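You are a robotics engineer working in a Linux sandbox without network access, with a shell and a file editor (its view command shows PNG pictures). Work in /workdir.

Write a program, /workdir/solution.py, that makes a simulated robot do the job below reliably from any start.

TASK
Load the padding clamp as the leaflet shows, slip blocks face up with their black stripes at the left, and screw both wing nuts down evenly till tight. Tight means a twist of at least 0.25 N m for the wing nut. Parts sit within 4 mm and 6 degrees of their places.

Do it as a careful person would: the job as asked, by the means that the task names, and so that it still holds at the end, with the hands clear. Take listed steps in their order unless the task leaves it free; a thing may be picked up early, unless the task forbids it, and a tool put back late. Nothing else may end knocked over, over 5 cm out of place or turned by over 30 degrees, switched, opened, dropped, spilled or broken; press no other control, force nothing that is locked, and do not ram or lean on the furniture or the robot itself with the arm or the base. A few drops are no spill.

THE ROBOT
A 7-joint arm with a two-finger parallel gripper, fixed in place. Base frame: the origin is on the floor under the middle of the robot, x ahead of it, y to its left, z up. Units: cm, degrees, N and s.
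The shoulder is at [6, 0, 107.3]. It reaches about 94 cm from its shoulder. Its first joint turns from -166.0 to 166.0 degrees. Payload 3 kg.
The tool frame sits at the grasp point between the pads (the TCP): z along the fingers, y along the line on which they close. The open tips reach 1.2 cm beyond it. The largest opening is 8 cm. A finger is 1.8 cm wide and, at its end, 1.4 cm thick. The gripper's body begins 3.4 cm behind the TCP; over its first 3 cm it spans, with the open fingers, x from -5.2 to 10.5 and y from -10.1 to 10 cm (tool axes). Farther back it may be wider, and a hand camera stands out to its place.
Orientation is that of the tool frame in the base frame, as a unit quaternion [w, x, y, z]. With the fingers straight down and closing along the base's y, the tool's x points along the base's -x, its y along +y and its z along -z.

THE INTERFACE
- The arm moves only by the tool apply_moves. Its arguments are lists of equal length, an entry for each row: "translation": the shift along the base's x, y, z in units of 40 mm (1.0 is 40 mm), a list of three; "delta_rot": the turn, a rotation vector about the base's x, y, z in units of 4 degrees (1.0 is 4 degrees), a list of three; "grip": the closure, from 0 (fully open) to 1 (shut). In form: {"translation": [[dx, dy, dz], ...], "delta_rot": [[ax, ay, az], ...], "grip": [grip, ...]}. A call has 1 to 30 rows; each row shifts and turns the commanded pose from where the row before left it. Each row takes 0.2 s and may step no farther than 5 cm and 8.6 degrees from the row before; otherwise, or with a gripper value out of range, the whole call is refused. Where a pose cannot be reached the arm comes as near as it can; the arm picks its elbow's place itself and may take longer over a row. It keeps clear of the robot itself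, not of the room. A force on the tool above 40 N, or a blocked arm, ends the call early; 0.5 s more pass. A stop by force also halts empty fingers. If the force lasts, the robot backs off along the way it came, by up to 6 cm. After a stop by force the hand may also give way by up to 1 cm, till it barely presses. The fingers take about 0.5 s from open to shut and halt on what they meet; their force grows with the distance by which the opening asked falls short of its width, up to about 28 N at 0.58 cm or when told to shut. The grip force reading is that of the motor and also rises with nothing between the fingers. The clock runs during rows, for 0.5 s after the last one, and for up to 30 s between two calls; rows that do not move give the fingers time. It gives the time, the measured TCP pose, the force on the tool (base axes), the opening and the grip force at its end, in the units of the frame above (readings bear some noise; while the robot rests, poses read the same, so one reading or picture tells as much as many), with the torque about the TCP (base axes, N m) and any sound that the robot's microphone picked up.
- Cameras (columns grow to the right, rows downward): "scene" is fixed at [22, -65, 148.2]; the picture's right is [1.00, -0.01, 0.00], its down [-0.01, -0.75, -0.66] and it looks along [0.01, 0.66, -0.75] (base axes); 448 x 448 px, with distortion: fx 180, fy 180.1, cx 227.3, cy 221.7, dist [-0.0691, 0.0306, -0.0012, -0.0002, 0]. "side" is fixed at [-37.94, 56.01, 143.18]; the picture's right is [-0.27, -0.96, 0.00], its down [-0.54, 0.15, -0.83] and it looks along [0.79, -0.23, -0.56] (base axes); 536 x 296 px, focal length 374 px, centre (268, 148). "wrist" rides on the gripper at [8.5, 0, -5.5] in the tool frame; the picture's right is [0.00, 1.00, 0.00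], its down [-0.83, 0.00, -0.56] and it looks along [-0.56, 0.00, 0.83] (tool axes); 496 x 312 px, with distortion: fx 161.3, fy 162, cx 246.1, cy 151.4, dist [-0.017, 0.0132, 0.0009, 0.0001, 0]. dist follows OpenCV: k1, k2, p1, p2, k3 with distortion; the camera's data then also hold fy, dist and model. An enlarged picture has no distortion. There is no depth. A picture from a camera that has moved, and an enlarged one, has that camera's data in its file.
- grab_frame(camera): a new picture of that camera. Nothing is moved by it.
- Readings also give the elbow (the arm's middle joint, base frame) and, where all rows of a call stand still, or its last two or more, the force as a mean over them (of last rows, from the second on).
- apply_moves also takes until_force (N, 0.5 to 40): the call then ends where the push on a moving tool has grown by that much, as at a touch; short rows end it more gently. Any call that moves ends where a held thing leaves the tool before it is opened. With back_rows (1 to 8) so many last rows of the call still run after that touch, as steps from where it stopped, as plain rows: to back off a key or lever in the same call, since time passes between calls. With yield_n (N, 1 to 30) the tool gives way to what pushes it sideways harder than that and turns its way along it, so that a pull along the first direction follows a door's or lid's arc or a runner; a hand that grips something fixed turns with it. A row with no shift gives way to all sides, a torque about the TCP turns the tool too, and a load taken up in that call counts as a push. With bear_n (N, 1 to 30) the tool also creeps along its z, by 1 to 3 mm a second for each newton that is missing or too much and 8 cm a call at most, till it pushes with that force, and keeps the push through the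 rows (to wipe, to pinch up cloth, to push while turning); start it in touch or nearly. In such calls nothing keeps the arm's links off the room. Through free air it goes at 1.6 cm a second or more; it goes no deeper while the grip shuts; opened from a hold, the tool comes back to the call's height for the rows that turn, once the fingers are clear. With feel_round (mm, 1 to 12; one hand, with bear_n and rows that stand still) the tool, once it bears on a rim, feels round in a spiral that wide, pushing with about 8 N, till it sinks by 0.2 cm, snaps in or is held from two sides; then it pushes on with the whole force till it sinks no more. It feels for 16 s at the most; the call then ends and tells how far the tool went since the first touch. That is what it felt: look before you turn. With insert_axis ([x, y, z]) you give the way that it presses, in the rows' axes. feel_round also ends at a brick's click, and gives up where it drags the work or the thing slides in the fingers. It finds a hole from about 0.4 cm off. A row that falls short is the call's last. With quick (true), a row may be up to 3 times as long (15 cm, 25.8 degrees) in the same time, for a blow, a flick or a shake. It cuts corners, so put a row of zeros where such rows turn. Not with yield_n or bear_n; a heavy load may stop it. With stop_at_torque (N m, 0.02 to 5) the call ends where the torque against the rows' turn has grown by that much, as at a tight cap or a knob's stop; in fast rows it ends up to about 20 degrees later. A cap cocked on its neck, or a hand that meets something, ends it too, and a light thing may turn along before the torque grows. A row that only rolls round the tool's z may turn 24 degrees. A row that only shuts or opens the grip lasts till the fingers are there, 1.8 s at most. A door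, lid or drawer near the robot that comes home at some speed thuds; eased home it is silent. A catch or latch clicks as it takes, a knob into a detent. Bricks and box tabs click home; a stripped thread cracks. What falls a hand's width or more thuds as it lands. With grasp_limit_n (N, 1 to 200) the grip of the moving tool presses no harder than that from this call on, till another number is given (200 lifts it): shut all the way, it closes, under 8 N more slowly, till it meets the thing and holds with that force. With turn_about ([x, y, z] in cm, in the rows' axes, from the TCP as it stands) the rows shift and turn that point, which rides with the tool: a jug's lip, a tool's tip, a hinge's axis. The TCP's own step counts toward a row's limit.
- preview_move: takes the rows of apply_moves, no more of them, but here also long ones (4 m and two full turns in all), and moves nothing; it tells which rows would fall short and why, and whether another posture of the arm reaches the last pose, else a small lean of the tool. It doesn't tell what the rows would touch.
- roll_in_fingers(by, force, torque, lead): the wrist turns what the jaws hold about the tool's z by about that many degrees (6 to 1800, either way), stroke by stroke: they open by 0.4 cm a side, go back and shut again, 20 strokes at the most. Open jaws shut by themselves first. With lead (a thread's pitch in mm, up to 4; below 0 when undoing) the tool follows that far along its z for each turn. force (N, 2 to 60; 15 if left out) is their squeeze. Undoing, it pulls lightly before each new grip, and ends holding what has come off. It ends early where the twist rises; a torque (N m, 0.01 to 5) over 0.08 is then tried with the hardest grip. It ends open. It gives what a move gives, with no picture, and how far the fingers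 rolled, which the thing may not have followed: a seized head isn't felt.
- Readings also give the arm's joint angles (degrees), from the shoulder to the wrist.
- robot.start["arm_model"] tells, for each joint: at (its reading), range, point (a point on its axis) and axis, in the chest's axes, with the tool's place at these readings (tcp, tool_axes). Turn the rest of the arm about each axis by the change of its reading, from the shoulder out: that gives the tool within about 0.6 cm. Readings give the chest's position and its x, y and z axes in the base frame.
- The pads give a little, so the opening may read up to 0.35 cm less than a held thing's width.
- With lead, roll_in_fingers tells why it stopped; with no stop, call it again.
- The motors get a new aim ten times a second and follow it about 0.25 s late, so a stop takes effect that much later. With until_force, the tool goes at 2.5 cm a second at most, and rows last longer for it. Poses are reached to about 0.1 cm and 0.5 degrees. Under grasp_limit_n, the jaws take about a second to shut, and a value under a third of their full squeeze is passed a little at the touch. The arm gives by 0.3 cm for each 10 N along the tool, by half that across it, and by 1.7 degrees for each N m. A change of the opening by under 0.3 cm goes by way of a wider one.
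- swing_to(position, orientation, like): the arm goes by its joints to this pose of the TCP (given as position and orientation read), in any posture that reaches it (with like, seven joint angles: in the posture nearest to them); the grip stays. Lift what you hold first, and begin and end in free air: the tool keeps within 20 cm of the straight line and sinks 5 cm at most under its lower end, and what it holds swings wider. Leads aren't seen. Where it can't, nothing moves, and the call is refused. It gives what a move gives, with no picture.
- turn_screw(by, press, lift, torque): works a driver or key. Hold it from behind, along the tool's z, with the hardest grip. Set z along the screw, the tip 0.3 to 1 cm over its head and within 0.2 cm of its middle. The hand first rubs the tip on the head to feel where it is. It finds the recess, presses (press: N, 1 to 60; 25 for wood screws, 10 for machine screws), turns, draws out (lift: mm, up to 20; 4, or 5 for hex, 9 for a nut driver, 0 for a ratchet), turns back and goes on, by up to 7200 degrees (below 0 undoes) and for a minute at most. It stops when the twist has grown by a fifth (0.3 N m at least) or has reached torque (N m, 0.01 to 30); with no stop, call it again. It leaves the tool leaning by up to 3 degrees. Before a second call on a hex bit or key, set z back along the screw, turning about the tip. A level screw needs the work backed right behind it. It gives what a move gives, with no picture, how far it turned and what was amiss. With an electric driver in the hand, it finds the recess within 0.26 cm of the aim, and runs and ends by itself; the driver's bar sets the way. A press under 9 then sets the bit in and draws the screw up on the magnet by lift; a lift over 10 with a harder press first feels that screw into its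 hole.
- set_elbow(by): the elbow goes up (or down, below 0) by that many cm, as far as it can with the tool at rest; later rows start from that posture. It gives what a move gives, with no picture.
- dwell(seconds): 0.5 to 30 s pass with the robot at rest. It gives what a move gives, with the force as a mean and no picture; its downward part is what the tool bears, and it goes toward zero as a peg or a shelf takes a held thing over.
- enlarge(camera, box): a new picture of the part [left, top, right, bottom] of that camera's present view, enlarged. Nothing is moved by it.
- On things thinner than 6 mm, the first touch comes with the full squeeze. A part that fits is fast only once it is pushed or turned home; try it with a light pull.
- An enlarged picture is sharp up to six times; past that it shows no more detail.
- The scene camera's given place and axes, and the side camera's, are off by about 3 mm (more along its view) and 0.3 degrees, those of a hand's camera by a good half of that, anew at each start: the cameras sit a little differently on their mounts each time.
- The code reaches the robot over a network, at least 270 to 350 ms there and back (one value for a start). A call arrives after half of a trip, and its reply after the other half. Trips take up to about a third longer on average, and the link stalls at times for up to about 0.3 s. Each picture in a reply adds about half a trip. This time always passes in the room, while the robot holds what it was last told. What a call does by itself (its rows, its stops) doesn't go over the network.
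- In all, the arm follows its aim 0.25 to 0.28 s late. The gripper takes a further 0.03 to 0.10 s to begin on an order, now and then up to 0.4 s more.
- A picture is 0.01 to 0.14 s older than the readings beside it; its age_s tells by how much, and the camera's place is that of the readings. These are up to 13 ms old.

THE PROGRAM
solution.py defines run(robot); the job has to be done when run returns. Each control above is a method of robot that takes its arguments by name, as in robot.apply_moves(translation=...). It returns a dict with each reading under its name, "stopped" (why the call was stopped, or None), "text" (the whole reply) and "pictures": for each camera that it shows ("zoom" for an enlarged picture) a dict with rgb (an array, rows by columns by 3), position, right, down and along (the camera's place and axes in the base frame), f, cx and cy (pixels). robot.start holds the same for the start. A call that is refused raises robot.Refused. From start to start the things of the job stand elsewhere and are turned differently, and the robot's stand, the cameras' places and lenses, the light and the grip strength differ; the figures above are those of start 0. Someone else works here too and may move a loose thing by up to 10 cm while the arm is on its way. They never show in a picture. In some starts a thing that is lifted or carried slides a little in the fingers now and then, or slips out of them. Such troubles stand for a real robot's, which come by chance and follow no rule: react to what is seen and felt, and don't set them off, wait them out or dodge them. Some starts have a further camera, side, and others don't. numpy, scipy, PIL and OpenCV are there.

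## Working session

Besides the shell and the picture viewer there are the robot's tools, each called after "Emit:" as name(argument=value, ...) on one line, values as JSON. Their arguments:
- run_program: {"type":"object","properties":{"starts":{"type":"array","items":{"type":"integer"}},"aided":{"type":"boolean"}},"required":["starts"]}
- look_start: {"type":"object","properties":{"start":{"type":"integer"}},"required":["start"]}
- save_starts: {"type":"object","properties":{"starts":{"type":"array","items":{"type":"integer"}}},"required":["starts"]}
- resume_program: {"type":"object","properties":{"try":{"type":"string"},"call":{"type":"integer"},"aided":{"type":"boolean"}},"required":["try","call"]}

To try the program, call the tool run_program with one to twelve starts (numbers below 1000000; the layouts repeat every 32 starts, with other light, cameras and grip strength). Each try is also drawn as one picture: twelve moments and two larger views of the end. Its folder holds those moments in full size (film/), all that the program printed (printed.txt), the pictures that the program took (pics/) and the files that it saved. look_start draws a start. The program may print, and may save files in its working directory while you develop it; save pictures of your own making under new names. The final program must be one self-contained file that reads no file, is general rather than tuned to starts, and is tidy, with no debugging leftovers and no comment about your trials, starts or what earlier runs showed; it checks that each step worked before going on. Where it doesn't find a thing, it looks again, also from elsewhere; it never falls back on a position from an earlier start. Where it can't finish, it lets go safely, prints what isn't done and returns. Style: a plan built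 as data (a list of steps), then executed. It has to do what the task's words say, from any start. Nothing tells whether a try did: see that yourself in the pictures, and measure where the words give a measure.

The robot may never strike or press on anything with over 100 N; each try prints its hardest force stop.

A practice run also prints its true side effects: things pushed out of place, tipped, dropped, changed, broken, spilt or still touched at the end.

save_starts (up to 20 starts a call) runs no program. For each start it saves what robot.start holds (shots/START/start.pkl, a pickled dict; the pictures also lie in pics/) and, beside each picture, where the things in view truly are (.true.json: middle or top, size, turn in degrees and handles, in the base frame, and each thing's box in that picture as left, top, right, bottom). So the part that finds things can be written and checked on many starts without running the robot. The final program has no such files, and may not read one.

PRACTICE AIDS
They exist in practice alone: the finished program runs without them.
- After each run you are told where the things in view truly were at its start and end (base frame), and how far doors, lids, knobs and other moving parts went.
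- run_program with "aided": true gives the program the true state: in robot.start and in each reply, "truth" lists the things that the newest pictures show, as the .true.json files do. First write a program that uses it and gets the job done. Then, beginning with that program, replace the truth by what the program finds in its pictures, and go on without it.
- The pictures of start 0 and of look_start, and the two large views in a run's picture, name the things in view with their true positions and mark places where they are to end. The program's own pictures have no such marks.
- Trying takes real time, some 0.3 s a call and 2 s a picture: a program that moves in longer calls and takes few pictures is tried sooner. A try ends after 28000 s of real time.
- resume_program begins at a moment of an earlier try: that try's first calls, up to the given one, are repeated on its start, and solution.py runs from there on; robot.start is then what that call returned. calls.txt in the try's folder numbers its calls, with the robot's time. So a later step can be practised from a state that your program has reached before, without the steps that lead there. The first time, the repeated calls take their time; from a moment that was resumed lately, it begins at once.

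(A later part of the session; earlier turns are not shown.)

```bash
cd /workdir && cat src/a_geometry.py src/b_things.py
```

```text
"""Load the padding clamp and screw both wing nuts down.

Lengths are in cm and angles in degrees. A pose is [x, y, z, yaw, pitch, roll].
Bench frame: origin on the table under the clamp's middle, x to the right, y to the back, z up.
Hand frame: origin at the TCP, z up towards the wrist, y along the jaws, the camera at -x.
A box is the 4 x 4 matrix that maps the cube from -1 to 1 onto it.
"""
from contextlib import suppress
from dataclasses import dataclass, field, replace
from functools import cache
from itertools import islice, product

import cv2
import numpy as np
from numpy.linalg import inv, norm
from scipy.ndimage import gaussian_filter1d
from scipy.spatial.transform import Rotation


class Trouble(Exception):
    """Something did not go as planned."""


# ---------------------------------------------------------------- geometry

def pose(x=0.0, y=0.0, z=0.0, yaw=0.0, pitch=0.0, roll=0.0):
    return np.array([x, y, z, yaw, pitch, roll], float)


def wrap(angle, near=0.0, period=360.0):
    return (angle - near + period / 2) % period - period / 2 + near


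def matrix(poses):
    poses = np.asarray(poses, float)
    flat = poses.reshape(-1, 6)
    frames = np.tile(np.eye(4), (len(flat), 1, 1))
    frames[:, :3, :3] = Rotation.from_euler('ZYX', flat[:, 3:], degrees=True).as_matrix()
    frames[:, :3, 3] = flat[:, :3]
    return frames.reshape(poses.shape[:-1] + (4, 4))


def frame(*values, **named):
    return matrix(pose(*values, **named))


def pose_of(frames, near=0.0):
    flat = frames.reshape(-1, 4, 4)
    turns = flat[:, :3, :3]
    angles = np.degrees([np.arctan2(turns[:, 1, 0], turns[:, 0, 0]),
                         np.arcsin(np.clip(-turns[:, 2, 0], -1, 1)),
                         np.arctan2(turns[:, 2, 1], turns[:, 2, 2])])
    angles[0] = wrap(angles[0], near)
    return np.c_[flat[:, :3, 3], angles.T].reshape(frames.shape[:-2] + (6,))


def moved(by, points):
    return np.asarray(points) @ by[:3, :3].T + by[:3, 3]


def unit(vectors):
    return vectors / np.maximum(norm(vectors, axis=-1, keepdims=True), 1e-9)


def dot(first, second):
    return np.sum(first * second, axis=-1)


def span(extent):
    """An interval, given by its ends or by its half width about zero."""
    return sorted(extent) if isinstance(extent, tuple) else (-extent, extent)


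def boxes(*extents):
    ends = np.array([[span(side) for side in extent] for extent in extents], float)
    result = np.tile(np.eye(4), (len(ends), 1, 1))
    result[:, :3, 3] = ends.mean(-1)
    result[:, range(3), range(3)] = np.diff(ends)[..., 0] / 2
    return result


def grown(solids, margin):
    result = solids.copy()
    result[..., :3, :3] *= 1 + margin / norm(solids[..., :3, :3], axis=-2, keepdims=True)
    return result


def corners(solids):
    return np.concatenate([moved(box, list(product((-1, 1), repeat=3))) for box in solids])


def gaps(first, second):
    """Separation of boxes, pair by pair, along their best separating axis."""
    one, other = (np.swapaxes(box[:, :3, :3], 1, 2) for box in (first, second))
    crossed = np.cross(one[:, :, None], other[:, None, :]).reshape(-1, 9, 3)
    axes = unit(np.concatenate([one, other, crossed], axis=1) + 1e-7)
    apart = np.abs(dot(axes, (first - second)[:, None, :3, 3]))
    for box in (first, second):
        apart -= np.abs(axes @ box[:, :3, :3]).sum(-1)
    return apart.max(-1)


def hidden(eye, points, solids):
    """Which points have one of the boxes between them and the eye."""
    blocked = np.zeros(len(points), bool)
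    targets = points + 0.12 * unit(eye - points)
    for inward in inv(solids):
        start = moved(inward, eye)
        way = moved(inward, targets) - start + 1e-9
        low, high = (-1 - start) / way, (1 - start) / way
        enter, leave = np.minimum(low, high).max(1), np.maximum(low, high).min(1)
        blocked |= (enter < leave) & (enter < 1) & (leave > 0)
    return blocked


# ---------------------------------------------------------------- the things

# Kinds of edge: against the background, bright to the left, a thin dark line, any change.
OUTLINE, STEP, LINE, CREASE = range(4)
TABLE_COLOUR, STEEL_COLOUR = (190, 187, 190), (65, 68, 72)
PAPER = {'yellow': (222, 222, 138), 'pink': (197, 159, 175),
         'white': (205, 209, 213), 'green': (162, 198, 160)}
LAYER = 1.6
GUIDE_TOP = 9.1
STUD_X, STUD_TOP = 9.8, 11.8
BAR_TOP = 6 * LAYER + 1.4
WING = [(0.8, 1.35), (1.35, 2.05), (1.95, 2.05), (2.07, 1.8), (2.07, 1.2), (1.45, 0.4), (1.0, 0.35)]
LEAFLET_FACE = frame(y=7.3, z=0.3, roll=60)


def edges(path, kind, radius=0.0, spacing=0.35):
    """Rows of point, tangent, kind and rounding radius along a path."""
    rows = []
    for start, end in zip(np.array(path[:-1], float), np.array(path[1:], float)):
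        count = max(1, round(norm(end - start) / spacing))
        rows += [[*(start + (end - start) * (i + 0.5) / count), *unit(end - start), kind, radius]
                 for i in range(count)]
    return np.array(rows)


def rectangle(x, y, z):
    (left, right), (front, back) = span(x), span(y)
    return [(left, front, z), (right, front, z), (right, back, z), (left, back, z), (left, front, z)]


def circle(x, radius, z):
    return [(x + radius * np.cos(a), radius * np.sin(a), z) for a in np.linspace(0, 2 * np.pi, 33)]


def outline(solids, radius=0.0):
    """Every edge of the boxes, both ways round; a view picks those that it sees as the outline."""
    sides = [(start, end) for start, end in product(product((-1, 1), repeat=3), repeat=2)
             if np.count_nonzero(np.subtract(start, end)) == 1]
    return np.concatenate([edges(moved(core, side), OUTLINE, radius)
                           for core, side in product(grown(solids, -radius), sides)])


@dataclass(eq=False)
class Shape:
    solids: np.ndarray
    edges: np.ndarray
    top: float = 0.0                            # height of the face that is seen from above
    colour: tuple = STEEL_COLOUR
    paint: list = field(default_factory=list)   # that face as (polygon, colour), from the ground up
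    period: float = 180.0                       # the turn after which it looks the same
    twins: list = field(default_factory=list)   # poses that a coarse look does not tell apart


def slip_block(colour):
    solids, stripe = boxes((7, 2.7, (0, LAYER))), rectangle((-6.4, -5.2), 2.5, LAYER)
    marks = [outline(solids), edges(rectangle(7, 2.7, LAYER), STEP), edges(stripe[::-1], STEP, spacing=0.2)]
    marks += [edges([(-2, y, LAYER), (6.3, y, LAYER)], LINE) for y in (0.24, -0.86, -1.96)]
    paint = [(rectangle(7, 2.7, 0), colour), (stripe, (50, 50, 50)),
             (rectangle((-4.15, 1.55), (1.55, 2.25), 0), np.multiply(colour, 0.7)),
             (rectangle((2.9, 6.4), (1.55, 2.25), 0), np.multiply(colour, (1, 0.75, 0.75)))]
    return Shape(solids, np.concatenate(marks), LAYER, colour, paint, 360.0, [pose(), pose(-11.6, yaw=180)])


def plank(x, y, height, colour, holes=()):
    solids, rim = boxes((x, y, (0, height))), rectangle(x - 0.04, y - 0.04, height - 0.04)
    holes = [circle(place, 0.52, height) for place in holes]
    marks = [outline(solids, 0.12), edges(rim, CREASE), *(edges(hole, CREASE) for hole in holes)]
    marks += [edges(end, CREASE, spacing=0.15) for end in (rim[1:3], rim[3:5])]
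    paint = [(rectangle(x + 0.9, y + 0.9, 0), TABLE_COLOUR), (rectangle(x, y, 0), colour)]
    paint += [(hole, (45, 35, 30)) for hole in holes]
    return Shape(solids, np.concatenate(marks), height, colour, paint,
                 twins=[pose(slide, yaw=yaw) for slide, yaw in product((0, -1.1, 1.1), (0, -4, 4))])


def wing_edges(placed, profile, faces):
    return [edges(moved(placed, [(side * x, y, z) for x, z in profile]), CREASE, spacing=0.12)
            for side, y in product((-1, 1), faces)]


def wing_nut():
    rims = [edges(circle(0, 0.45, 1.15)[::-1], STEP), edges(circle(0, 0.86, 1.15), CREASE)]
    return Shape(boxes((0.9, 0.9, (0, 1.1)), (2.07, 0.2, (0.3, 2.05))),
                 np.concatenate(rims + wing_edges(np.eye(4), WING[:4], (-0.17, 0.17))))


def fallen_nut(tilt, lean):
    """A wing nut that has tipped over towards +y and has rolled about its own axis."""
    axle = frame(0, 0.15, 0.9 * np.sin(np.radians(tilt)), roll=-tilt) @ frame(z=-1.18)
    placed, axis = axle @ frame(yaw=lean), moved(axle, [(0, 0, 0), (0, 0, 1.18)])
    foot = [circle(0, 0.9, 0), circle(0, 0.45, 0)] if tilt > 90 else [circle(0, 0.9, 0)[18:31]]
    hub = [edges(moved(axle, rim), CREASE, spacing=0.1) for rim in (*foot, circle(0, 0.9, 1.18)[19:30])]
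    hub += [edges(flank, CREASE, 0.88, 0.12) for flank in (axis, axis[::-1])]
    return Shape(placed @ NUT.solids, np.concatenate(hub + wing_edges(placed, WING, [-0.17])), period=360.0)


def padding_clamp():
    """The clamp, painted bluer than it is to set it apart from the floor."""
    base = boxes((12, 4.5, (0, LAYER)))
    walls = boxes(*[((side * 7.1, side * 7.42), 3.2, (LAYER, GUIDE_TOP)) for side in (-1, 1)],
                  *[((side * 5.6, side * 7.1), (lip * 2.87, lip * 3.22), (LAYER, GUIDE_TOP))
                    for side, lip in product((-1, 1), repeat=2)])
    studs = boxes(*[((x - 0.4, x + 0.4), 0.4, (LAYER, STUD_TOP)) for x in (-STUD_X, STUD_X)])
    return Shape(np.concatenate([base, walls, studs]), np.concatenate([outline(base, 0.28), outline(walls, 0.08)]),
                 LAYER, paint=[(rectangle(15.5, 7, 0), TABLE_COLOUR), (rectangle(12, 4.5, 0), (53, 68, 87))],
                 twins=[pose(0, y, 0, yaw) for y, yaw in product(np.arange(-1.5, 2, 0.5), (0, -5, 5))])


def leaflet():
    card, foot = boxes((21, (0, 30.2), (-0.3, 0))), boxes((21, (7.4, 26.5), (0, 0.3)))
    rim, panel = rectangle(21, (0, 30.2), 0), rectangle((1.0, 19.3), (1.2, 8.05), 0)
    return Shape(np.concatenate([LEAFLET_FACE @ card, foot]),
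                 np.concatenate([edges(moved(LEAFLET_FACE, rim), CREASE, spacing=0.8),
                                 edges(moved(LEAFLET_FACE, panel[::-1]), STEP)]))


BLOCKS = {name: slip_block(colour) for name, colour in PAPER.items()}
BOARD = plank(7, 2.7, LAYER, (175, 143, 98))
BAR = plank(11.6, 1.4, 1.4, (122, 86, 60), (-STUD_X, STUD_X))
NUT, CLAMP, LEAFLET = wing_nut(), padding_clamp(), leaflet()
NUT_ON_WINGS = fallen_nut(128, 0)
FALLEN_NUTS = [NUT_ON_WINGS, fallen_nut(90, -18), fallen_nut(90, 18)]
```

```bash
cd /workdir && cat src/c_vision.py
```

```text
# ---------------------------------------------------------------- seeing

# How far the pose of a thing may differ from the guess.
ON_TABLE, PROPPED = pose(2, 2, 0, 15), pose(2, 2, 0.8, 15, 6, 10)
IN_JAWS, IN_CLAMP = pose(1, 0.1, 0.5, 1, 8, 1), pose(1, 1, 0.5, 8, 3, 1)


@dataclass(eq=False)
class View:
    """An enlarged picture of the hand camera."""
    rgb: np.ndarray
    focal: float
    centre: np.ndarray
    camera: np.ndarray     # the camera's frame: x right, y down, z ahead
    blinds: np.ndarray     # boxes that block the sight
    white: float = 255.0   # the value of an overexposed pixel

    @property
    def eye(self):
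        return self.camera[:3, 3]

    def pixels(self, points):
        local = moved(inv(self.camera), points)
        return local[..., :2] / np.maximum(local[..., 2:], 0.01) * self.focal + self.centre

    def colours(self, points):
        return cv2.remap(self.rgb, self.pixels(points).astype(np.float32), None,
                         cv2.INTER_LINEAR, borderMode=cv2.BORDER_REPLICATE)

    def sees(self, points):
        pixels = self.pixels(points)
        framed = np.all((pixels > 2) & (pixels < np.subtract(self.rgb.shape[1::-1], 3)), axis=1)
        return framed & ~hidden(self.eye, points, self.blinds)


def tones(rgb):
    """Brightness and two hues, in which light and colour cast are mere offsets."""
    red, green, blue = np.moveaxis(np.log(np.asarray(rgb, np.float32) + 30), -1, 0)
    return np.stack([(red + green + blue) / 3, 3 * (red - green), 2 * (green - blue)], axis=-1)


def plan_of(view, middle, radius, scale):
    """The picture laid out level round `middle`: the points, which of them are in sight, and their tones."""
    ticks = np.arange(-radius, radius, 1 / scale)
    grid = np.stack([*np.meshgrid(ticks, ticks), np.zeros((len(ticks),) * 2)], axis=-1) + middle
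    seen = view.sees(grid.reshape(-1, 3)).reshape(grid.shape[:2])
    return grid, seen, cv2.GaussianBlur(tones(view.colours(grid)), (0, 0), 0.8)


def peaks_of(scores, grid, yaws, least, apart):
    """The frames on the table with the highest scores."""
    found = []
    while len(found) < 8 and scores.max() > least:
        turn, row, column = np.unravel_index(scores.argmax(), scores.shape)
        found.append(frame(*grid[row, column, :2], yaw=yaws[turn]))
        scores[:, norm(grid - grid[row, column], axis=-1) < apart] = 0
    return found


def search(view, shape, middle, radius, scale):
    """Where on the table the shape's paint matches the picture."""
    grid, seen, plan = plan_of(view, (*middle[:2], shape.top), radius, scale)
    plan += np.random.default_rng(0).normal(0, 0.03, plan.shape).astype(np.float32)
    half = int(norm(np.array(shape.paint[0][0])[:, :2], axis=1).max() * scale) + 1
    size, yaws = 2 * half + 1, np.arange(0, shape.period, 6)
    scores = []
    for yaw in yaws:
        canvas = np.full((4 * size, 4 * size, 4), (*shape.paint[0][1], 0), np.float32)
        for polygon, colour in shape.paint:
            ring = moved(frame(yaw=yaw), polygon)[:, :2] * 4 * scale + 2 * size - 0.5
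            cv2.fillPoly(canvas, [np.int32(ring.round())], (*map(float, colour), 1.0))
        canvas = cv2.resize(canvas, (size, size), interpolation=cv2.INTER_AREA)
        pattern = cv2.GaussianBlur(tones(canvas[..., :3]), (0, 0), 0.8)
        scores.append(cv2.matchTemplate(plan, pattern, cv2.TM_CCOEFF_NORMED, mask=np.uint8(canvas[..., 3] > 0.5)))
    inner = np.s_[half:-half, half:-half]
    scores = np.nan_to_num(scores) * seen[inner]
    return peaks_of(scores, grid[inner], yaws, max(0.3, scores.max() - 0.25), 0.35 * half / scale)


def specks(view, middle, radius):
    """Where small things lie on the table: edges of all directions, with plain ground round them."""
    scale = 5
    grid, seen, plan = plan_of(view, (*middle[:2], 1), radius, scale)
    along_y, along_x = np.gradient(plan[..., 0] * scale)
    xx, xy, yy = (cv2.GaussianBlur(term * seen, (0, 0), 0.9 * scale)
                  for term in (along_x ** 2, along_x * along_y, along_y ** 2))
    busy = np.sqrt(np.maximum((xx + yy) / 2 - np.hypot((xx - yy) / 2, xy), 0))
    ring = np.float32(abs(np.hypot(*np.mgrid[-22:23, -22:23]) / scale - 3.8) < 0.5)
    scores = (busy - 1.5 * cv2.filter2D(busy, -1, ring / ring.sum())) * seen
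    return peaks_of(scores[None], grid, [0], 0.1, 2.5)


def visible_edges(view, shape, placed):
    """Edge points in sight, with the direction across each edge and its kind."""
    points = moved(placed, shape.edges[:, :3])
    across = unit(np.cross(points - view.eye, shape.edges[:, 3:6] @ placed[:3, :3].T))
    points += shape.edges[:, 7:] * across
    kinds, solids = shape.edges[:, 6].astype(int), placed @ shape.solids
    beside = points + (0.03 + 0.45 * shape.edges[:, 7:]) * across
    masked = (kinds == OUTLINE) & hidden(view.eye, beside + 30 * unit(beside - view.eye), solids)
    keep = view.sees(points) & ~masked
    return points[keep], across[keep], kinds[keep]


def trace(view, shape, placed, reach):
    """Look for each edge within `reach` of where it should be.

    Gives the points, the directions across, the offsets found, their trust and a pixel's size there.
    """
    points, across, kinds = visible_edges(view, shape, placed)
    if len(points) < 10:
        raise Trouble('a thing is out of sight')
    pixel = 0.01 / norm(view.pixels(points + 0.01 * across) - view.pixels(points), axis=1)
    extent = max(2.5, reach / np.median(pixel))
    steps = np.arange(-round(2 * extent) - 5, round(2 * extent) + 6) / 2
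    profile = view.colours(points[:, None] + (pixel[:, None] * steps)[..., None] * across[:, None])
    change = 2 * norm(gaussian_filter1d(profile, 1.6, axis=1, order=1), axis=2) / np.sqrt(3)
    fall = -2 * gaussian_filter1d(profile.max(2), 1.6, axis=1, order=1)
    dip = -3 * np.gradient(fall, axis=1)
    strength = np.choose(kinds[:, None], [change, fall, dip, change])
    peaks = (strength >= np.roll(strength, 1, 1)) & (strength > np.roll(strength, -1, 1)) & (abs(steps) <= extent)
    rating = np.where(peaks, strength, 0) * (1 - 0.5 * (steps / extent) ** 2)
    index, best = np.arange(len(points)), rating.argmax(1)
    before, peak, after = (strength[index, np.clip(best + k, 0, len(steps) - 1)] for k in (-1, 0, 1))
    shift = np.clip((after - before) / (4 * np.maximum(2 * peak - before - after, 1e-6)), -0.5, 0.5)
    trust = np.clip((rating[index, best] - 2) / 6, 0, 1)
    return points, across, (steps[best] + shift) * pixel, trust, pixel


def levers(about, points, across):
    """How far each edge moves across itself for a small change of the pose of the frame `about`."""
    points, across = moved(inv(about), points), across @ about[:3, :3]
    return np.c_[across, np.radians(np.cross(points, across))[:, ::-1]]


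def solve(rows, offsets, trust, pixel, freedom, drift, reach):
    """Robust step of the unknowns, whose total `drift` is expected to stay within about `freedom`."""
    stiffness = 1 / np.maximum(freedom, 1e-5) ** 2
    step = np.zeros(len(drift))
    for share in (1, 0.6, 0.4, 0.25, 0.15, 0.1, 0.1):
        misfit = (offsets - rows @ step) / np.maximum(share * reach, pixel)
        weighted = rows.T * trust / (1 + misfit ** 2) ** 2 / (1.5 * pixel) ** 2
        step = np.linalg.solve(weighted @ rows + np.diag(stiffness), weighted @ offsets - stiffness * drift)
    return step


def narrowing(reach):
    return reach * np.array([1, 1, 0.6, 0.3, 0.15, 0, 0])


def agreement(view, shape, placed):
    """The share of the edges that lie where they should; the shape's ends count as much as its sides."""
    _, across, offsets, trust, pixel = trace(view, shape, placed, 0)
    met = trust * np.exp(-(offsets / np.maximum(1.5 * pixel, 0.06)) ** 2 / 2)
    weights = (across @ placed[:3, :2]) ** 2
    return np.sqrt(np.prod(met @ weights / (weights.sum(0) + 0.01)))


def fit(view, shape, placed, freedom, reach):
    """Draw a shape onto its edges in the picture: its frame and how well it agrees."""
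    drift = np.zeros(6)
    for width in narrowing(reach):
        points, across, *found = trace(view, shape, placed, width)
        step = solve(levers(placed, points, across), *found, freedom, drift, width)
        placed, drift = placed @ matrix(step), drift + step
    return placed, agreement(view, shape, placed)


def best_fit(view, shape, guesses, freedom, reach):
    best = np.eye(4), 0.0
    for guess in guesses:
        with suppress(Trouble):
            best = max(best, fit(view, shape, guess, freedom, reach), key=lambda result: result[1])
    return best


def fit_seated(view, shape, guess, reach):
    return best_fit(view, shape, guess @ matrix(shape.twins), IN_CLAMP, reach)


def fit_loose(view, shape, guess, reach):
    """A slab that lies about: flat on the table, unless it agrees much better when propped on a neighbour."""
    level = frame(*guess[:2, 3], yaw=pose_of(guess)[3])
    flat = best_fit(view, shape, level @ matrix(shape.twins), ON_TABLE, reach)
    leans = [pose(0, 0, LAYER / 2, 0, pitch, roll) for pitch, roll in ((7, 0), (-7, 0), (0, 17), (0, -17))]
    placed, agrees = best_fit(view, shape, guess @ matrix([pose(), pose(z=LAYER), *leans]), PROPPED, reach)
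    possible = placed[2, 3] > 0.3 and corners(placed @ shape.solids)[:, 2].min() > -0.6
    return (placed, agrees) if possible and agrees > max(flat[1] + 0.12, 0.7) else flat


def promising(view, shape, guess):
    """The frames round the guess in which the shape's edges run most like the picture's."""
    pixel = moved(inv(view.camera), guess[:3, 3])[2] / view.focal
    slopes = np.dstack(np.gradient(cv2.GaussianBlur(view.rgb.mean(2), (0, 0), 0.05 / pixel))[::-1])
    slopes /= norm(slopes, axis=2, keepdims=True) + 20 * pixel
    shifts = np.array(list(product(*[np.arange(-2.4, 2.5, 0.2)] * 2, [0])))
    slides = view.pixels(moved(guess, shifts)) - view.pixels(guess[:3, 3])
    ranked = []
    for yaw in np.arange(0, shape.period, 9):
        turned = guess @ frame(yaw=yaw)
        points = moved(turned, shape.edges[:, :3])
        across = unit(np.cross(points - view.eye, shape.edges[:, 3:6] @ turned[:3, :3].T))
        on, beside = (view.pixels(points + (shape.edges[:, 7:] + step) * across) for step in (0, 0.01))
        met = cv2.remap(slopes, np.float32(on + slides[:, None]), None, cv2.INTER_NEAREST)
        scores = np.mean(2 * dot(met, unit(beside - on)) ** 2 - dot(met, met), axis=1)
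        ranked.append((scores.max(), *shifts[scores.argmax()], yaw))
    return [guess @ frame(*values) for _, *values in sorted(ranked)[-8:]]


def lies_bare(view, placed):
    """Whether there is plain ground round a small thing."""
    ring = moved(placed, circle(0, 3, 0))
    ring = ring[view.sees(ring)]
    return len(ring) > 8 and norm(tones(view.colours(ring[None]))[0].std(0)) < 0.38


def fit_nut(view, guess):
    """The frame of the wing nut near the guess, if there is one, and its shape there, if it has tipped over."""
    found, best, crisp = (None, None), 0.6, replace(view, rgb=2 * view.rgb)
    for fallen in (None, *FALLEN_NUTS):
        shape = fallen or NUT
        placed, agrees = best_fit(crisp, shape, promising(view, shape, guess), ON_TABLE, 0.9)
        if agrees > best and view.sees(moved(placed, shape.edges[:, :3])).mean() > 0.8:
            if not fallen and agrees > 0.78:
                return placed, None
            if lies_bare(view, placed):
                found, best = (placed, fallen), agrees
    return found


def offset(shape, one, other):
    """How far apart the shape's corners lie in two placings."""
    return norm(moved(one - other, corners(shape.solids)), axis=1).max()


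def hue(view, box):
    """The hue of a box's top; None if that is not well in sight, or is overexposed."""
    points = moved(box, list(product(np.linspace(-0.9, 0.9, 21), np.linspace(-0.5, 0.5, 7), [1])))
    sight, seen = view.eye - points.mean(0), view.sees(points)
    pixels_across = 2 * norm(box[:3, 1]) * view.focal * dot(unit(box[:3, 2]), sight) / dot(sight, sight)
    if pixels_across < 3 or seen.mean() < 0.1:
        return None
    colour = np.median(view.colours(points[None, seen])[0], axis=0)
    return tones(colour)[1:] if colour.max() < 0.988 * view.white else None


def has_hue(view, box, expected, in_doubt):
    """Whether the box's top or, failing that, one of its sides shows the hue."""
    sides = [(box @ frame(yaw=yaw, roll=90), 0.44) for yaw in range(0, 360, 90)]
    for face, tolerance in [(box, 0.28), *sides]:
        if (seen := hue(view, face)) is not None:
            return norm(seen - expected) < tolerance
    return in_doubt


def calibrate(views, clamp, guess):
    """Fit the clamp and the error of the camera's mount to views from all round."""
    guesses = [best_fit(view, clamp, guess @ matrix(clamp.twins), ON_TABLE, 0.6)[0] for view in views]
    placed = max(guesses, key=lambda tried: sum(agreement(view, clamp, tried) for view in views))
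    freedom = np.r_[ON_TABLE, pose(0.15, 0.15, 0.25, 0.1, 0.1, 0.1)]
    mount, drift = np.eye(4), np.zeros(12)
    for width in narrowing(0.7):
        data = []
        for view in views:
            points, across, *found = trace(view, clamp, placed, width)
            data.append([np.c_[levers(placed, points, across), -levers(view.camera, points, across)], *found])
        step = solve(*map(np.concatenate, zip(*data)), freedom, drift, width)
        placed, mount, drift = placed @ matrix(step[:6]), mount @ matrix(step[6:]), drift + step
        for view in views:
            view.camera = view.camera @ matrix(step[6:])
    return placed, mount, np.median([agreement(view, clamp, placed) for view in views])
```

```bash
cd /workdir && cat src/d_planning.py src/e_arm.py
```

```text
# ---------------------------------------------------------------- planning

TABLE_HEIGHT = 76.0
SHOULDER = np.array([6.0, 0.0, 107.3])
JOINT_RANGES = np.array([(-155, 155), (-97, 97), (-155, 155), (32, 171), (-155, 155), (-30, 176), (-206, 116)])
HAND = np.concatenate([
    boxes((2.1, 10.1, (3.4, 11)), ((2, 5.2), 2, (4.4, 8.7)), ((-8.6, -2), 1.3, (7.2, 10.2)),
          (1.5, (4, 10), (11, 13.5)), (4.8, 4.8, (10.7, 28))),
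    frame(-9.4, 0, 6.85, pitch=-34) @ boxes((1.35, 1.3, 1.35)),
    frame(yaw=225) @ boxes(((0, 9), 3, (11, 17)))])
FRONT_LIMIT = -12.5   # the middle of a carried part stays behind this, well over the table
BACK_OF_TABLE = boxes((90, (30.5, 80), (0, 26)), ((-56, -39.5), (19, 31), (0, 4.5)))
UNDER_LEAFLET = np.concatenate([LEAFLET_FACE @ boxes((21, (0, 30.2), (-13.5, 0))), LEAFLET.solids[1:]])
NOTHING = np.zeros((0, 4, 4))
JAW_PLAY = 0.8


@cache
def hand_boxes(opening):
    """Both finger tips, both finger roots, the gripper's body and all that rides on it."""
    fingers = [(width, (side * opening / 2, side * (opening / 2 + thickness)), height)
               for width, thickness, height in ((0.9, 1.4, (-1.2, 1.2)), (1.05, 2.55, (1.1, 3.4)))
               for side in (-1, 1)]
    return np.concatenate([boxes(*fingers), HAND])


def posture(hands):
    """Joint angles, with the elbow up, for hand frames given in the base frame."""
    upper, lower = 32.66, 39.28
    up = hands[:, :3, 2]
    head = hands[:, :3, 3] + 20.7 * up - SHOULDER
    forearm = unit(head * [1, 1, 0])
    for _ in range(8):
        outward = unit(forearm - dot(forearm, up)[:, None] * up)
        wrist = head - 8.8 * outward
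        azimuth, slope = np.arctan2(wrist[:, 1], wrist[:, 0]), np.arccos(unit(wrist)[:, 2])
        stretch = np.clip(norm(wrist, axis=1), 7, 71.9)
        above, below = (np.arccos((near ** 2 + stretch ** 2 - far ** 2) / (2 * near * stretch))
                        for near, far in ((upper, lower), (lower, upper)))
        lean, dip = slope - above - np.radians(14.63), slope + below + np.radians(12.13)
        forearm = np.c_[np.cos(azimuth) * np.sin(dip), np.sin(azimuth) * np.sin(dip), np.cos(dip)]
    hinge, pivot = np.c_[-np.sin(azimuth), np.cos(azimuth), 0 * azimuth], np.cross(up, outward)
    return np.degrees([azimuth, lean, 0 * lean, dip - lean,
                       np.arctan2(dot(np.cross(hinge, pivot), forearm), dot(hinge, pivot)),
                       np.arccos(-dot(forearm, up)),
                       np.arctan2(dot(outward, hands[:, :3, 1]), dot(outward, hands[:, :3, 0]))]).T


def line(start, goal, shift, turn):
    """Poses after `start` up to `goal`, at most `shift` and `turn` apart."""
    change = goal - start
    count = int(max(norm(change[:3]) / shift, np.abs(change[3:]).sum() / turn)) + 1
    return np.linspace(start, goal, count + 1)[1:]


def clearance(frames, solids, obstacles, enough=2.0):
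    """For each frame, the least gap between the boxes that ride on it and the obstacles."""
    riders = frames[:, None] @ solids
    sizes = np.abs(riders[:, :, None, :3, :3]).sum(-1) + np.abs(obstacles[:, :3, :3]).sum(-1)
    apart = np.abs(riders[:, :, None, :3, 3] - obstacles[:, :3, 3]) - sizes
    which, rider, obstacle = np.nonzero(apart.max(-1) < enough)
    least = np.full(len(frames), enough)
    np.minimum.at(least, which, gaps(riders[which, rider], obstacles[obstacle]))
    return least


@dataclass(eq=False)
class Grasp:
    hand: np.ndarray           # the hand's frame in the part's
    width: float
    opening: float
    cost: float
    exact: bool = False        # fit for seating the part, and not only for moving it
    hold: np.ndarray = None    # the hand's frame for putting the part down, where that is another

    @property
    def solids(self):
        return hand_boxes(self.opening)


def pinch(hand, opening, gap=0.2):
    """The hand, moved along its fingers till their open tips are just above the table."""
    lowest = corners(hand @ hand_boxes(opening)[:2])[:, 2].min()
    return hand @ frame(z=(gap - lowest) / hand[2, 2])


def slab_grasps(width, offsets, ideal):
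    """Grasps across a slab at offsets towards the camera. Shallow ones serve to lift it off a neighbour."""
    opening, pitches, grasps = width + JAW_PLAY, (-20, -10, 0, 6, 12, 16, 20, 24, 28, 32, 42), []
    for side, offset, pitch, shallow in product((-1, 1), offsets, pitches, (False, True)):
        hand = pinch(frame(-side * offset, 0, 1.3, 90 - side * 90, pitch), opening, 0.7 if shallow else 0.3)
        exact = -1.5 <= offset - ideal <= 3.5 and 0 <= pitch <= 32 and not shallow
        grasps.append(Grasp(hand, width, opening, abs(offset - ideal) / 5 + abs(pitch - 12) / 30 + 3 * shallow, exact))
    return grasps


def nut_grasps():
    """Grasps on the hub, on both wing tips and on one wing.

    Those that lean, or in which one finger sweeps the nut to the other, serve to fetch it out of a corner.
    """
    ways = [(1.8, 0, aside, skew, abs(skew) / 20, 9)
            for aside, skew in product((0, -1.3, 1.3, -2.6, 2.6), range(-45, 46, 15))]
    ways += [(4.1, 0, aside, 90 + skew, 0.4 + abs(skew) / 10, 10)
             for aside, skew in product((0, -1.5, 1.5), (-15, -7, 0, 7, 15))]
    ways += [(0.6 + abs(skew) / 25, offset, 0, skew, 1.2 + (skew / 20) ** 2, 18)
             for offset, skew in product((-1.9, 1.9), (-35, -20, 0, 20, 35))]
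    leans = list(product(range(-25, 51, 5), [0, *range(-25, -4, 4), *range(5, 26, 4)]))
    grasps = []
    for (width, offset, aside, yaw, cost, fair_roll), side, (pitch, roll) in product(ways, (0, 180), leans):
        cost += abs(aside) / 2.5 + abs(pitch) / 20 + (roll / (fair_roll - abs(aside))) ** 2
        if cost < 6.5:
            opening = width + JAW_PLAY + 2 * abs(aside)
            hold = pinch(frame(offset, 0, 1.3, side + yaw, pitch, roll), opening)
            sweep = frame(*moved(frame(yaw=side + yaw), [0, aside, 0]))
            grasps.append(Grasp(sweep @ hold, width, opening, cost, cost < 1 and pitch == roll == aside == 0, hold))
    return grasps


def fallen_nut_grasps(swing):
    """Grasps on the wing tips, from which that swing of the hand tips the nut back, and others that only move it."""
    grasps = []
    for side, lean in ((1, swing - 30), (1, swing - 20), (-1, swing - 45), (-1, swing / 2 - 4)):
        low_corner = np.clip(side * lean / 28, -0.75, 0.75)
        hand = pinch(frame(0, 0.5, 0, side * 90, side * lean) @ frame(-low_corner, 0, 1), 5.0, 0.02)
        grasps.append(Grasp(hand, 4.0, 5.0, 0, True, frame(0, 0, 1.7, side * 90, side * (lean - swing))))
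    profile = [(side * x, z - 1.03, 0) for side, (x, z) in product((-1, 1), [(0.9, 0), *WING])]
    for yaw in range(0, 360, 15):
        across, skew = moved(frame(yaw=-yaw), profile)[:, 1], abs(wrap(yaw, 0, 180))
        middle, opening = frame(yaw=yaw) @ frame(0, (across.min() + across.max()) / 2, 1.4), np.ptp(across) + 1
        grasps += [Grasp(pinch(middle @ frame(pitch=pitch, roll=roll), opening), 1.5, opening,
                         skew / 20 + abs(pitch) / 20 + (roll * opening / 25) ** 2)
                   for pitch, roll in product(range(-25, 51, 5), (-12, -6, 0, 6, 12))]
    return grasps


@cache
def grasps_on(shape):
    if shape in FALLEN_NUTS:
        return fallen_nut_grasps(44 if shape is NUT_ON_WINGS else 65)
    if shape is NUT:
        return nut_grasps()
    if shape is BAR:
        return slab_grasps(2.8, np.r_[-10.8, -10:11, 10.8], 3)
    return slab_grasps(5.4, np.r_[-6:-2, -1.5:3.6:0.25, 4:7], 0)


@dataclass(eq=False)
class Part:
    name: str
    shape: Shape
    seat: np.ndarray               # where it belongs
    mouth: float                   # the height at which it enters the clamp
    rolls: tuple = (0,)            # how it may lean at its seat, to keep the hand off the leaflet
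    place: np.ndarray = None       # where it is known to lie
    fallen: Shape = None           # its shape there, if it has tipped over
    last_seen: np.ndarray = None   # where it may still lie, covered by another part
    seated: bool = False

    def lose(self):
        if self.place is not None:
            self.place, self.last_seen = None, self.place

    @property
    def solids(self):
        return self.place @ (self.fallen or self.shape).solids

    @property
    def footing(self):
        """The frame that grasps refer to: for a slab that leans sideways, a level one at its lower edge."""
        roll, (_, half_width, half_height, _) = pose_of(self.place)[5], self.shape.solids[0].diagonal()
        middle = self.place @ frame(z=half_height, roll=-roll)
        return middle @ frame(z=-min(half_height + half_width * abs(np.radians(roll)), middle[2, 3]))


def job_parts():
    layers = {**{f'{name} slip block': shape for name, shape in BLOCKS.items()}, 'pressing board': BOARD}
    parts = [Part(name, shape, frame(z=LAYER * level), GUIDE_TOP, (0, 3, 6, 9))
             for level, (name, shape) in enumerate(layers.items(), 1)]
    parts.append(Part('clamp bar', BAR, frame(z=6 * LAYER), STUD_TOP))
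    parts += [Part(f'{side} wing nut', NUT, frame(x, 0, STUD_TOP), STUD_TOP)
              for side, x in (('left', -STUD_X), ('right', STUD_X))]
    return {part.name: part for part in parts}


class Bench:
    """What is known of the table, and how the hand can move over it."""

    def __init__(self):
        self.origin = frame(z=TABLE_HEIGHT)
        self.table = np.eye(4)     # where the clamp stood at first
        self.leaflet = np.eye(4)
        self.parts = job_parts()

    @property
    def fixtures(self):
        return np.concatenate([CLAMP.solids, self.leaflet @ UNDER_LEAFLET])

    @property
    def loose(self):
        """The parts that are known to lie about."""
        return [part for part in self.parts.values() if part.place is not None and not part.seated]

    @property
    def lost(self):
        return [part for part in self.parts.values() if part.place is None and part.last_seen is not None]

    @property
    def clamp(self):
        """The clamp's shape with what has been put into it."""
        load = [part.solids for part in self.parts.values() if part.seated]
        return replace(CLAMP, solids=np.concatenate([CLAMP.solids, *load]))

    def follow(self, clamp):
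        """Move the bench's frame to where the clamp is seen."""
        self.origin, self.table, self.leaflet = self.origin @ clamp, inv(clamp) @ self.table, inv(clamp) @ self.leaflet
        for part in self.loose:
            part.place = inv(clamp) @ part.place
        for part in self.lost:
            part.last_seen = inv(clamp) @ part.last_seen

    def solids(self, but=()):
        lying = [part for part in self.parts.values() if part.place is not None and part not in but]
        return np.concatenate([self.fixtures, *(part.solids for part in lying)])

    def obstacles(self, but=()):
        unseen = [part.last_seen @ part.shape.solids for part in self.lost]
        return np.concatenate([self.solids(but), *unseen, self.table @ BACK_OF_TABLE])

    def easy_yaw(self, points):
        """The hand's yaw at which the last joint is in the middle of its range."""
        ray = points - moved(inv(self.origin), SHOULDER)
        return wrap(np.degrees(np.arctan2(ray[..., 1], ray[..., 0])), -pose_of(self.origin)[3]) + 45

    def unwound(self, at):
        """The pose, turned back if the last joint is near an end of its range."""
        easy = self.easy_yaw(at[:3])
        return pose(*at[:3], np.clip(at[3], easy - 135, easy + 135), *at[4:])

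    def hand_pose(self, hands):
        return pose_of(hands, self.easy_yaw(hands[..., :3, 3]))

    def in_reach(self, poses, spare=0.0):
        joints = posture(self.origin @ matrix(poses))
        joints[:, 6] = wrap(joints[:, 6], self.easy_yaw(poses[:, :3]) - poses[:, 3] - 45)
        return np.all((joints > JOINT_RANGES[:, 0] + spare) & (joints < JOINT_RANGES[:, 1] - spare), axis=1)

    def leeway(self, poses, load):
        """How much further to the front a part may be carried, given its frame in the hand's."""
        return np.inf if load is None else np.min((inv(self.table) @ matrix(poses) @ load)[..., 1, 3]) - FRONT_LIMIT

    def route(self, start, goal, solids, load=None):
        """Poses that lead up, across and down, no higher than is needed, and keep a load over the table."""
        obstacles, middle = self.obstacles(), pose(0, -8, 0, self.easy_yaw(np.zeros(3)))
        if clearance(matrix([goal]), solids, obstacles)[0] < 0.1:
            raise Trouble('the hand has no room where it should go')
        out, home = (end + pose(2 * np.sign(end[0]), -np.clip(self.leeway(end, load), 0, 12)) for end in (start, goal))
        least_leeway = min(self.leeway([start, goal], load), 0) - 0.5
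        detours = [], [out], [home], [middle], [out, middle], [middle, home], [self.unwound(start)]
        for lift, detour in product(np.arange(0.6, 40, 2), detours):
            height = min(start[2], goal[2] - 0.6) + lift
            stops = [pose(*stop[:2], max(stop[2], height), *stop[3:]) for stop in (start, *detour, goal)]
            across = np.concatenate([stops[:1], *(line(*leg, 1.5, 6) for leg in zip(stops, stops[1:]))])
            if self.leeway(across, load) < least_leeway or not self.in_reach(across[min(3, len(across) - 1):]).all():
                continue
            room = clearance(matrix(across), solids, obstacles)
            widening = 0.1 * np.arange(len(room)) - 0.15
            if np.all(room > np.clip(np.minimum(room[0] + widening, room[-1] + widening[::-1]), 0.15, 1.5)):
                return [*stops, goal]
        raise Trouble('the hand finds no way')

    def awkwardness(self, grasps, placed, obstacles, least_room=0.3):
        """The cost of each grasp on a part that lies at `placed`; infinite where it cannot be had."""
        hands = placed @ np.array([grasp.hand for grasp in grasps])
        room = clearance(hands, np.array([grasp.solids for grasp in grasps]), obstacles, 1.2)
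        poses = self.hand_pose(hands)
        possible = (room > least_room) & self.in_reach(poses, 7) & self.in_reach(poses + pose(z=7), 7)
        return np.where(possible, 5 * (1.2 - room) ** 2, np.inf)

    def pick_costs(self, part, grasps, placed):
        obstacles = self.obstacles([part])
        costs = self.awkwardness(grasps, placed, obstacles) + [grasp.cost for grasp in grasps]
        if swings := [index for index, grasp in enumerate(grasps) if grasp.exact and part.fallen]:
            ends = [replace(grasps[index], hand=grasps[index].hold) for index in swings]
            costs[swings] += self.awkwardness(ends, placed, obstacles)
        return costs

    def landings(self, part, grasps, yaws=None):
        """For each grasp, the part's frame when it is let go in the clamp, and the cost of that."""
        obstacles = np.array([box for box in self.fixtures if corners([box])[:, 2].max() > part.seat[2, 3] + 0.1])
        ways = list(product(part.rolls, yaws or np.arange(0, 360, part.shape.period)))
        frames = part.seat @ np.array([frame(z=3.5 * np.radians(roll), roll=roll) @ frame(yaw=yaw)
                                       for roll, yaw in ways])
        costs = np.array([self.awkwardness(grasps, placed, obstacles, 0.1) + roll / 5
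                          for placed, (roll, _) in zip(frames, ways)])
        return frames[costs.argmin(0)], costs.min(0)

    def seating_costs(self, part):
        """The grasps with which the part can be put in its place, or stood up, and what each costs there."""
        grasps = [grasp for grasp in grasps_on(part.fallen or part.shape) if grasp.exact]
        costs = np.zeros(len(grasps)) if part.fallen else self.landings(part, grasps)[1]
        if np.isinf(costs.min()):
            raise Trouble(f'the hand has no room to put the {part.name} in')
        good = np.flatnonzero(costs < costs.min() + 2)
        return [grasps[index] for index in good], costs[good] - costs.min()

    def free_spots(self, part, grasp, near):
        """Places to put the part down and take it anew: first those near by, with room, off the table's edge."""
        grasps, costs = self.seating_costs(part)
        spots = matrix([pose(side * x, y, 0, pose_of(near)[3] + yaw) for side, x, y, yaw
                        in product((-1, 1), range(22, 41, 3), range(-11, 9, 3), range(0, 360, 30))])
        rim = spots[:, :3, :3] @ corners(part.shape.solids).T + spots[:, :3, 3:]
        spots, front = self.table @ spots, rim[:, 1].min(1)
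        room = clearance(spots, part.shape.solids, self.obstacles([part]), 4.0)
        free = (front > -14) & (np.abs(rim[:, 0]).max(1) < 45) & (room > 1.5)
        ranks = norm((spots - near) * [5, 5, 5, 1], axis=(1, 2)) - 3 * (np.minimum(front, -4) + np.minimum(room, 4))
        for spot in spots[free][ranks[free].argsort()]:
            if (self.pick_costs(part, [grasp], spot)[0] < grasp.cost + 0.1
                    and min(self.pick_costs(part, grasps, spot) + costs) < 1.5):
                yield spot

    def choose_grasp(self, part):
        """The best grasp for the part where it lies, and whether it does more than move it to a better spot."""
        any_grasps = grasps_on(part.fallen or part.shape)
        roundabout = self.pick_costs(part, any_grasps, part.footing) + 2.5
        if np.isinf(roundabout.min()):
            raise Trouble(f'the hand cannot get at the {part.name}')
        grasps, costs = self.seating_costs(part)
        direct = self.pick_costs(part, grasps, part.footing) + costs
        if direct.min() < roundabout.min():
            return grasps[direct.argmin()], True
        return any_grasps[roundabout.argmin()], False


# ---------------------------------------------------------------- moving

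TOOL_AXES = np.diag([-1.0, 1.0, -1.0])
FREE_STEP, LADEN_STEP = 4.0, 2.5


class Arm:
    """The robot's controls, in the bench's frame."""

    def __init__(self, robot, bench):
        self.robot, self.bench, self.reading = robot, bench, robot.start
        self.opening = self.width
        self.lens, self.gain = robot.start['pictures']['wrist'], 1.0
        camera = np.eye(4)
        camera[:3] = np.transpose([self.lens[key] for key in ('right', 'down', 'along', 'position')])
        self.mount = inv(bench.origin @ self.hand) @ camera

    @property
    def hand(self):
        hand = frame(*self.reading['position'])
        hand[:3, :3] = Rotation.from_quat(np.roll(self.reading['orientation'], -1)).as_matrix() @ TOOL_AXES
        return inv(self.bench.origin) @ hand

    @property
    def pose(self):
        hand = self.hand
        return pose_of(hand, self.bench.easy_yaw(hand[:3, 3]) - 45 - self.reading['joint angles'][6])

    @property
    def width(self):
        return self.reading['gripper_width']

    def play(self, poses, turning=True, **options):
        """Run through the poses, a row each. Tells whether a stop that was asked for has come."""
        hands = self.bench.origin @ matrix([self.pose, *poses])
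        shifts = np.diff(hands[:, :3, 3], axis=0) / 4
        turns = hands[1:, :3, :3] @ np.swapaxes(hands[:-1, :3, :3], 1, 2)
        turns = Rotation.from_matrix(turns).as_rotvec(degrees=True) / 4 * turning
        closure = float(np.clip(1 - self.opening / 8, 0, 1))
        for rows in np.array_split(range(len(poses)), (len(poses) + 29) // 30):
            self.reading = self.robot.apply_moves(translation=shifts[rows].tolist(), delta_rot=turns[rows].tolist(),
                                                  grip=[closure] * len(rows), **options)
            stop = self.reading['stopped']
            if stop and ('asked' in stop or (self.opening > 0 and 'left the tool' in stop)):
                return True
            if stop:
                raise Trouble(stop)
        return False

    def move(self, *goals, shift=FREE_STEP, turn=8.0, **options):
        """Go in straight lines, with a short rest at each goal so that no corner is cut."""
        poses = [self.pose]
        for goal in goals:
            if goal is goals[-1] or norm(goal - poses[-1]) > 0.1:
                poses += [*line(poses[-1], goal, shift, turn), goal, goal]
        turning = np.ptp(poses, axis=0)[3:].max() > 0.25
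        stopped = self.play(poses[1:-1], turning, **options)
        if not options and norm((self.pose - goals[-1]) / [1, 1, 1, 4, 4, 4]) > 1:
            raise Trouble('the arm fell short')
        return stopped

    def settle(self, goal):
        """Come down to a pose in small steps, each of which corrects what the last one missed."""
        for height in (0.3, 0.15, 0):
            self.move(goal + pose(z=height))

    def spin(self, yaw, pace, **options):
        """Turn the upright hand on the spot."""
        return self.move(self.pose + pose(yaw=yaw - self.pose[3]), turn=pace, **options)

    def lower(self, height, force):
        """Go straight down to a height, or to a touch."""
        goal = self.pose
        goal[2] = height
        return self.move(goal, shift=0.4, until_force=force)

    def jaws(self, opening):
        self.opening = opening
        self.play([self.pose] * 2, turning=False)

    def ease_elbow(self):
        """Bring a strayed elbow back up. Needs free air round the hand."""
        if abs(self.reading['joint angles'][2]) > 12:
            joints = posture((self.bench.origin @ self.hand)[None])[0]
            joints[6] = wrap(joints[6], -45)
            with suppress(self.robot.Refused):
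                self.reading = self.robot.swing_to(position=self.reading['position'],
                                                   orientation=self.reading['orientation'], like=joints.tolist())

    def look(self, points, blinds):
        """An enlarged picture of the points."""
        camera, lens = self.hand @ self.mount, self.lens
        pixels = View(lens['rgb'], lens['f'], np.array([lens['cx'], lens['cy']]), camera, blinds).pixels(points)
        box = np.clip([pixels.min(0), pixels.max(0)], 0, lens['rgb'].shape[1::-1])
        if min(box[1] - box[0]) < 8:
            raise Trouble('a thing is out of sight')
        zoom = self.robot.enlarge(camera='wrist', box=box.ravel().tolist())['pictures']['zoom']
        gripper = self.hand @ grown(hand_boxes(self.width)[:5], 0.15)
        return View(np.float32(self.gain * zoom['rgb']), zoom['f'], np.array([zoom['cx'], zoom['cy']]) - 0.5, camera,
                    np.concatenate([gripper, blinds]), self.gain * 255)


def viewpoint(target, distance, yaw=90.0, pitch=0.0, bearing=20.0):
    """The hand's pose from which the camera sees the target `bearing` off the fingers' direction."""
    sight = frame(-8.5, 0, 5.5, pitch=-bearing) @ frame(z=-distance)
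    return pose(*(target - moved(frame(yaw=yaw, pitch=pitch), sight[:3, 3])), yaw, pitch)
```

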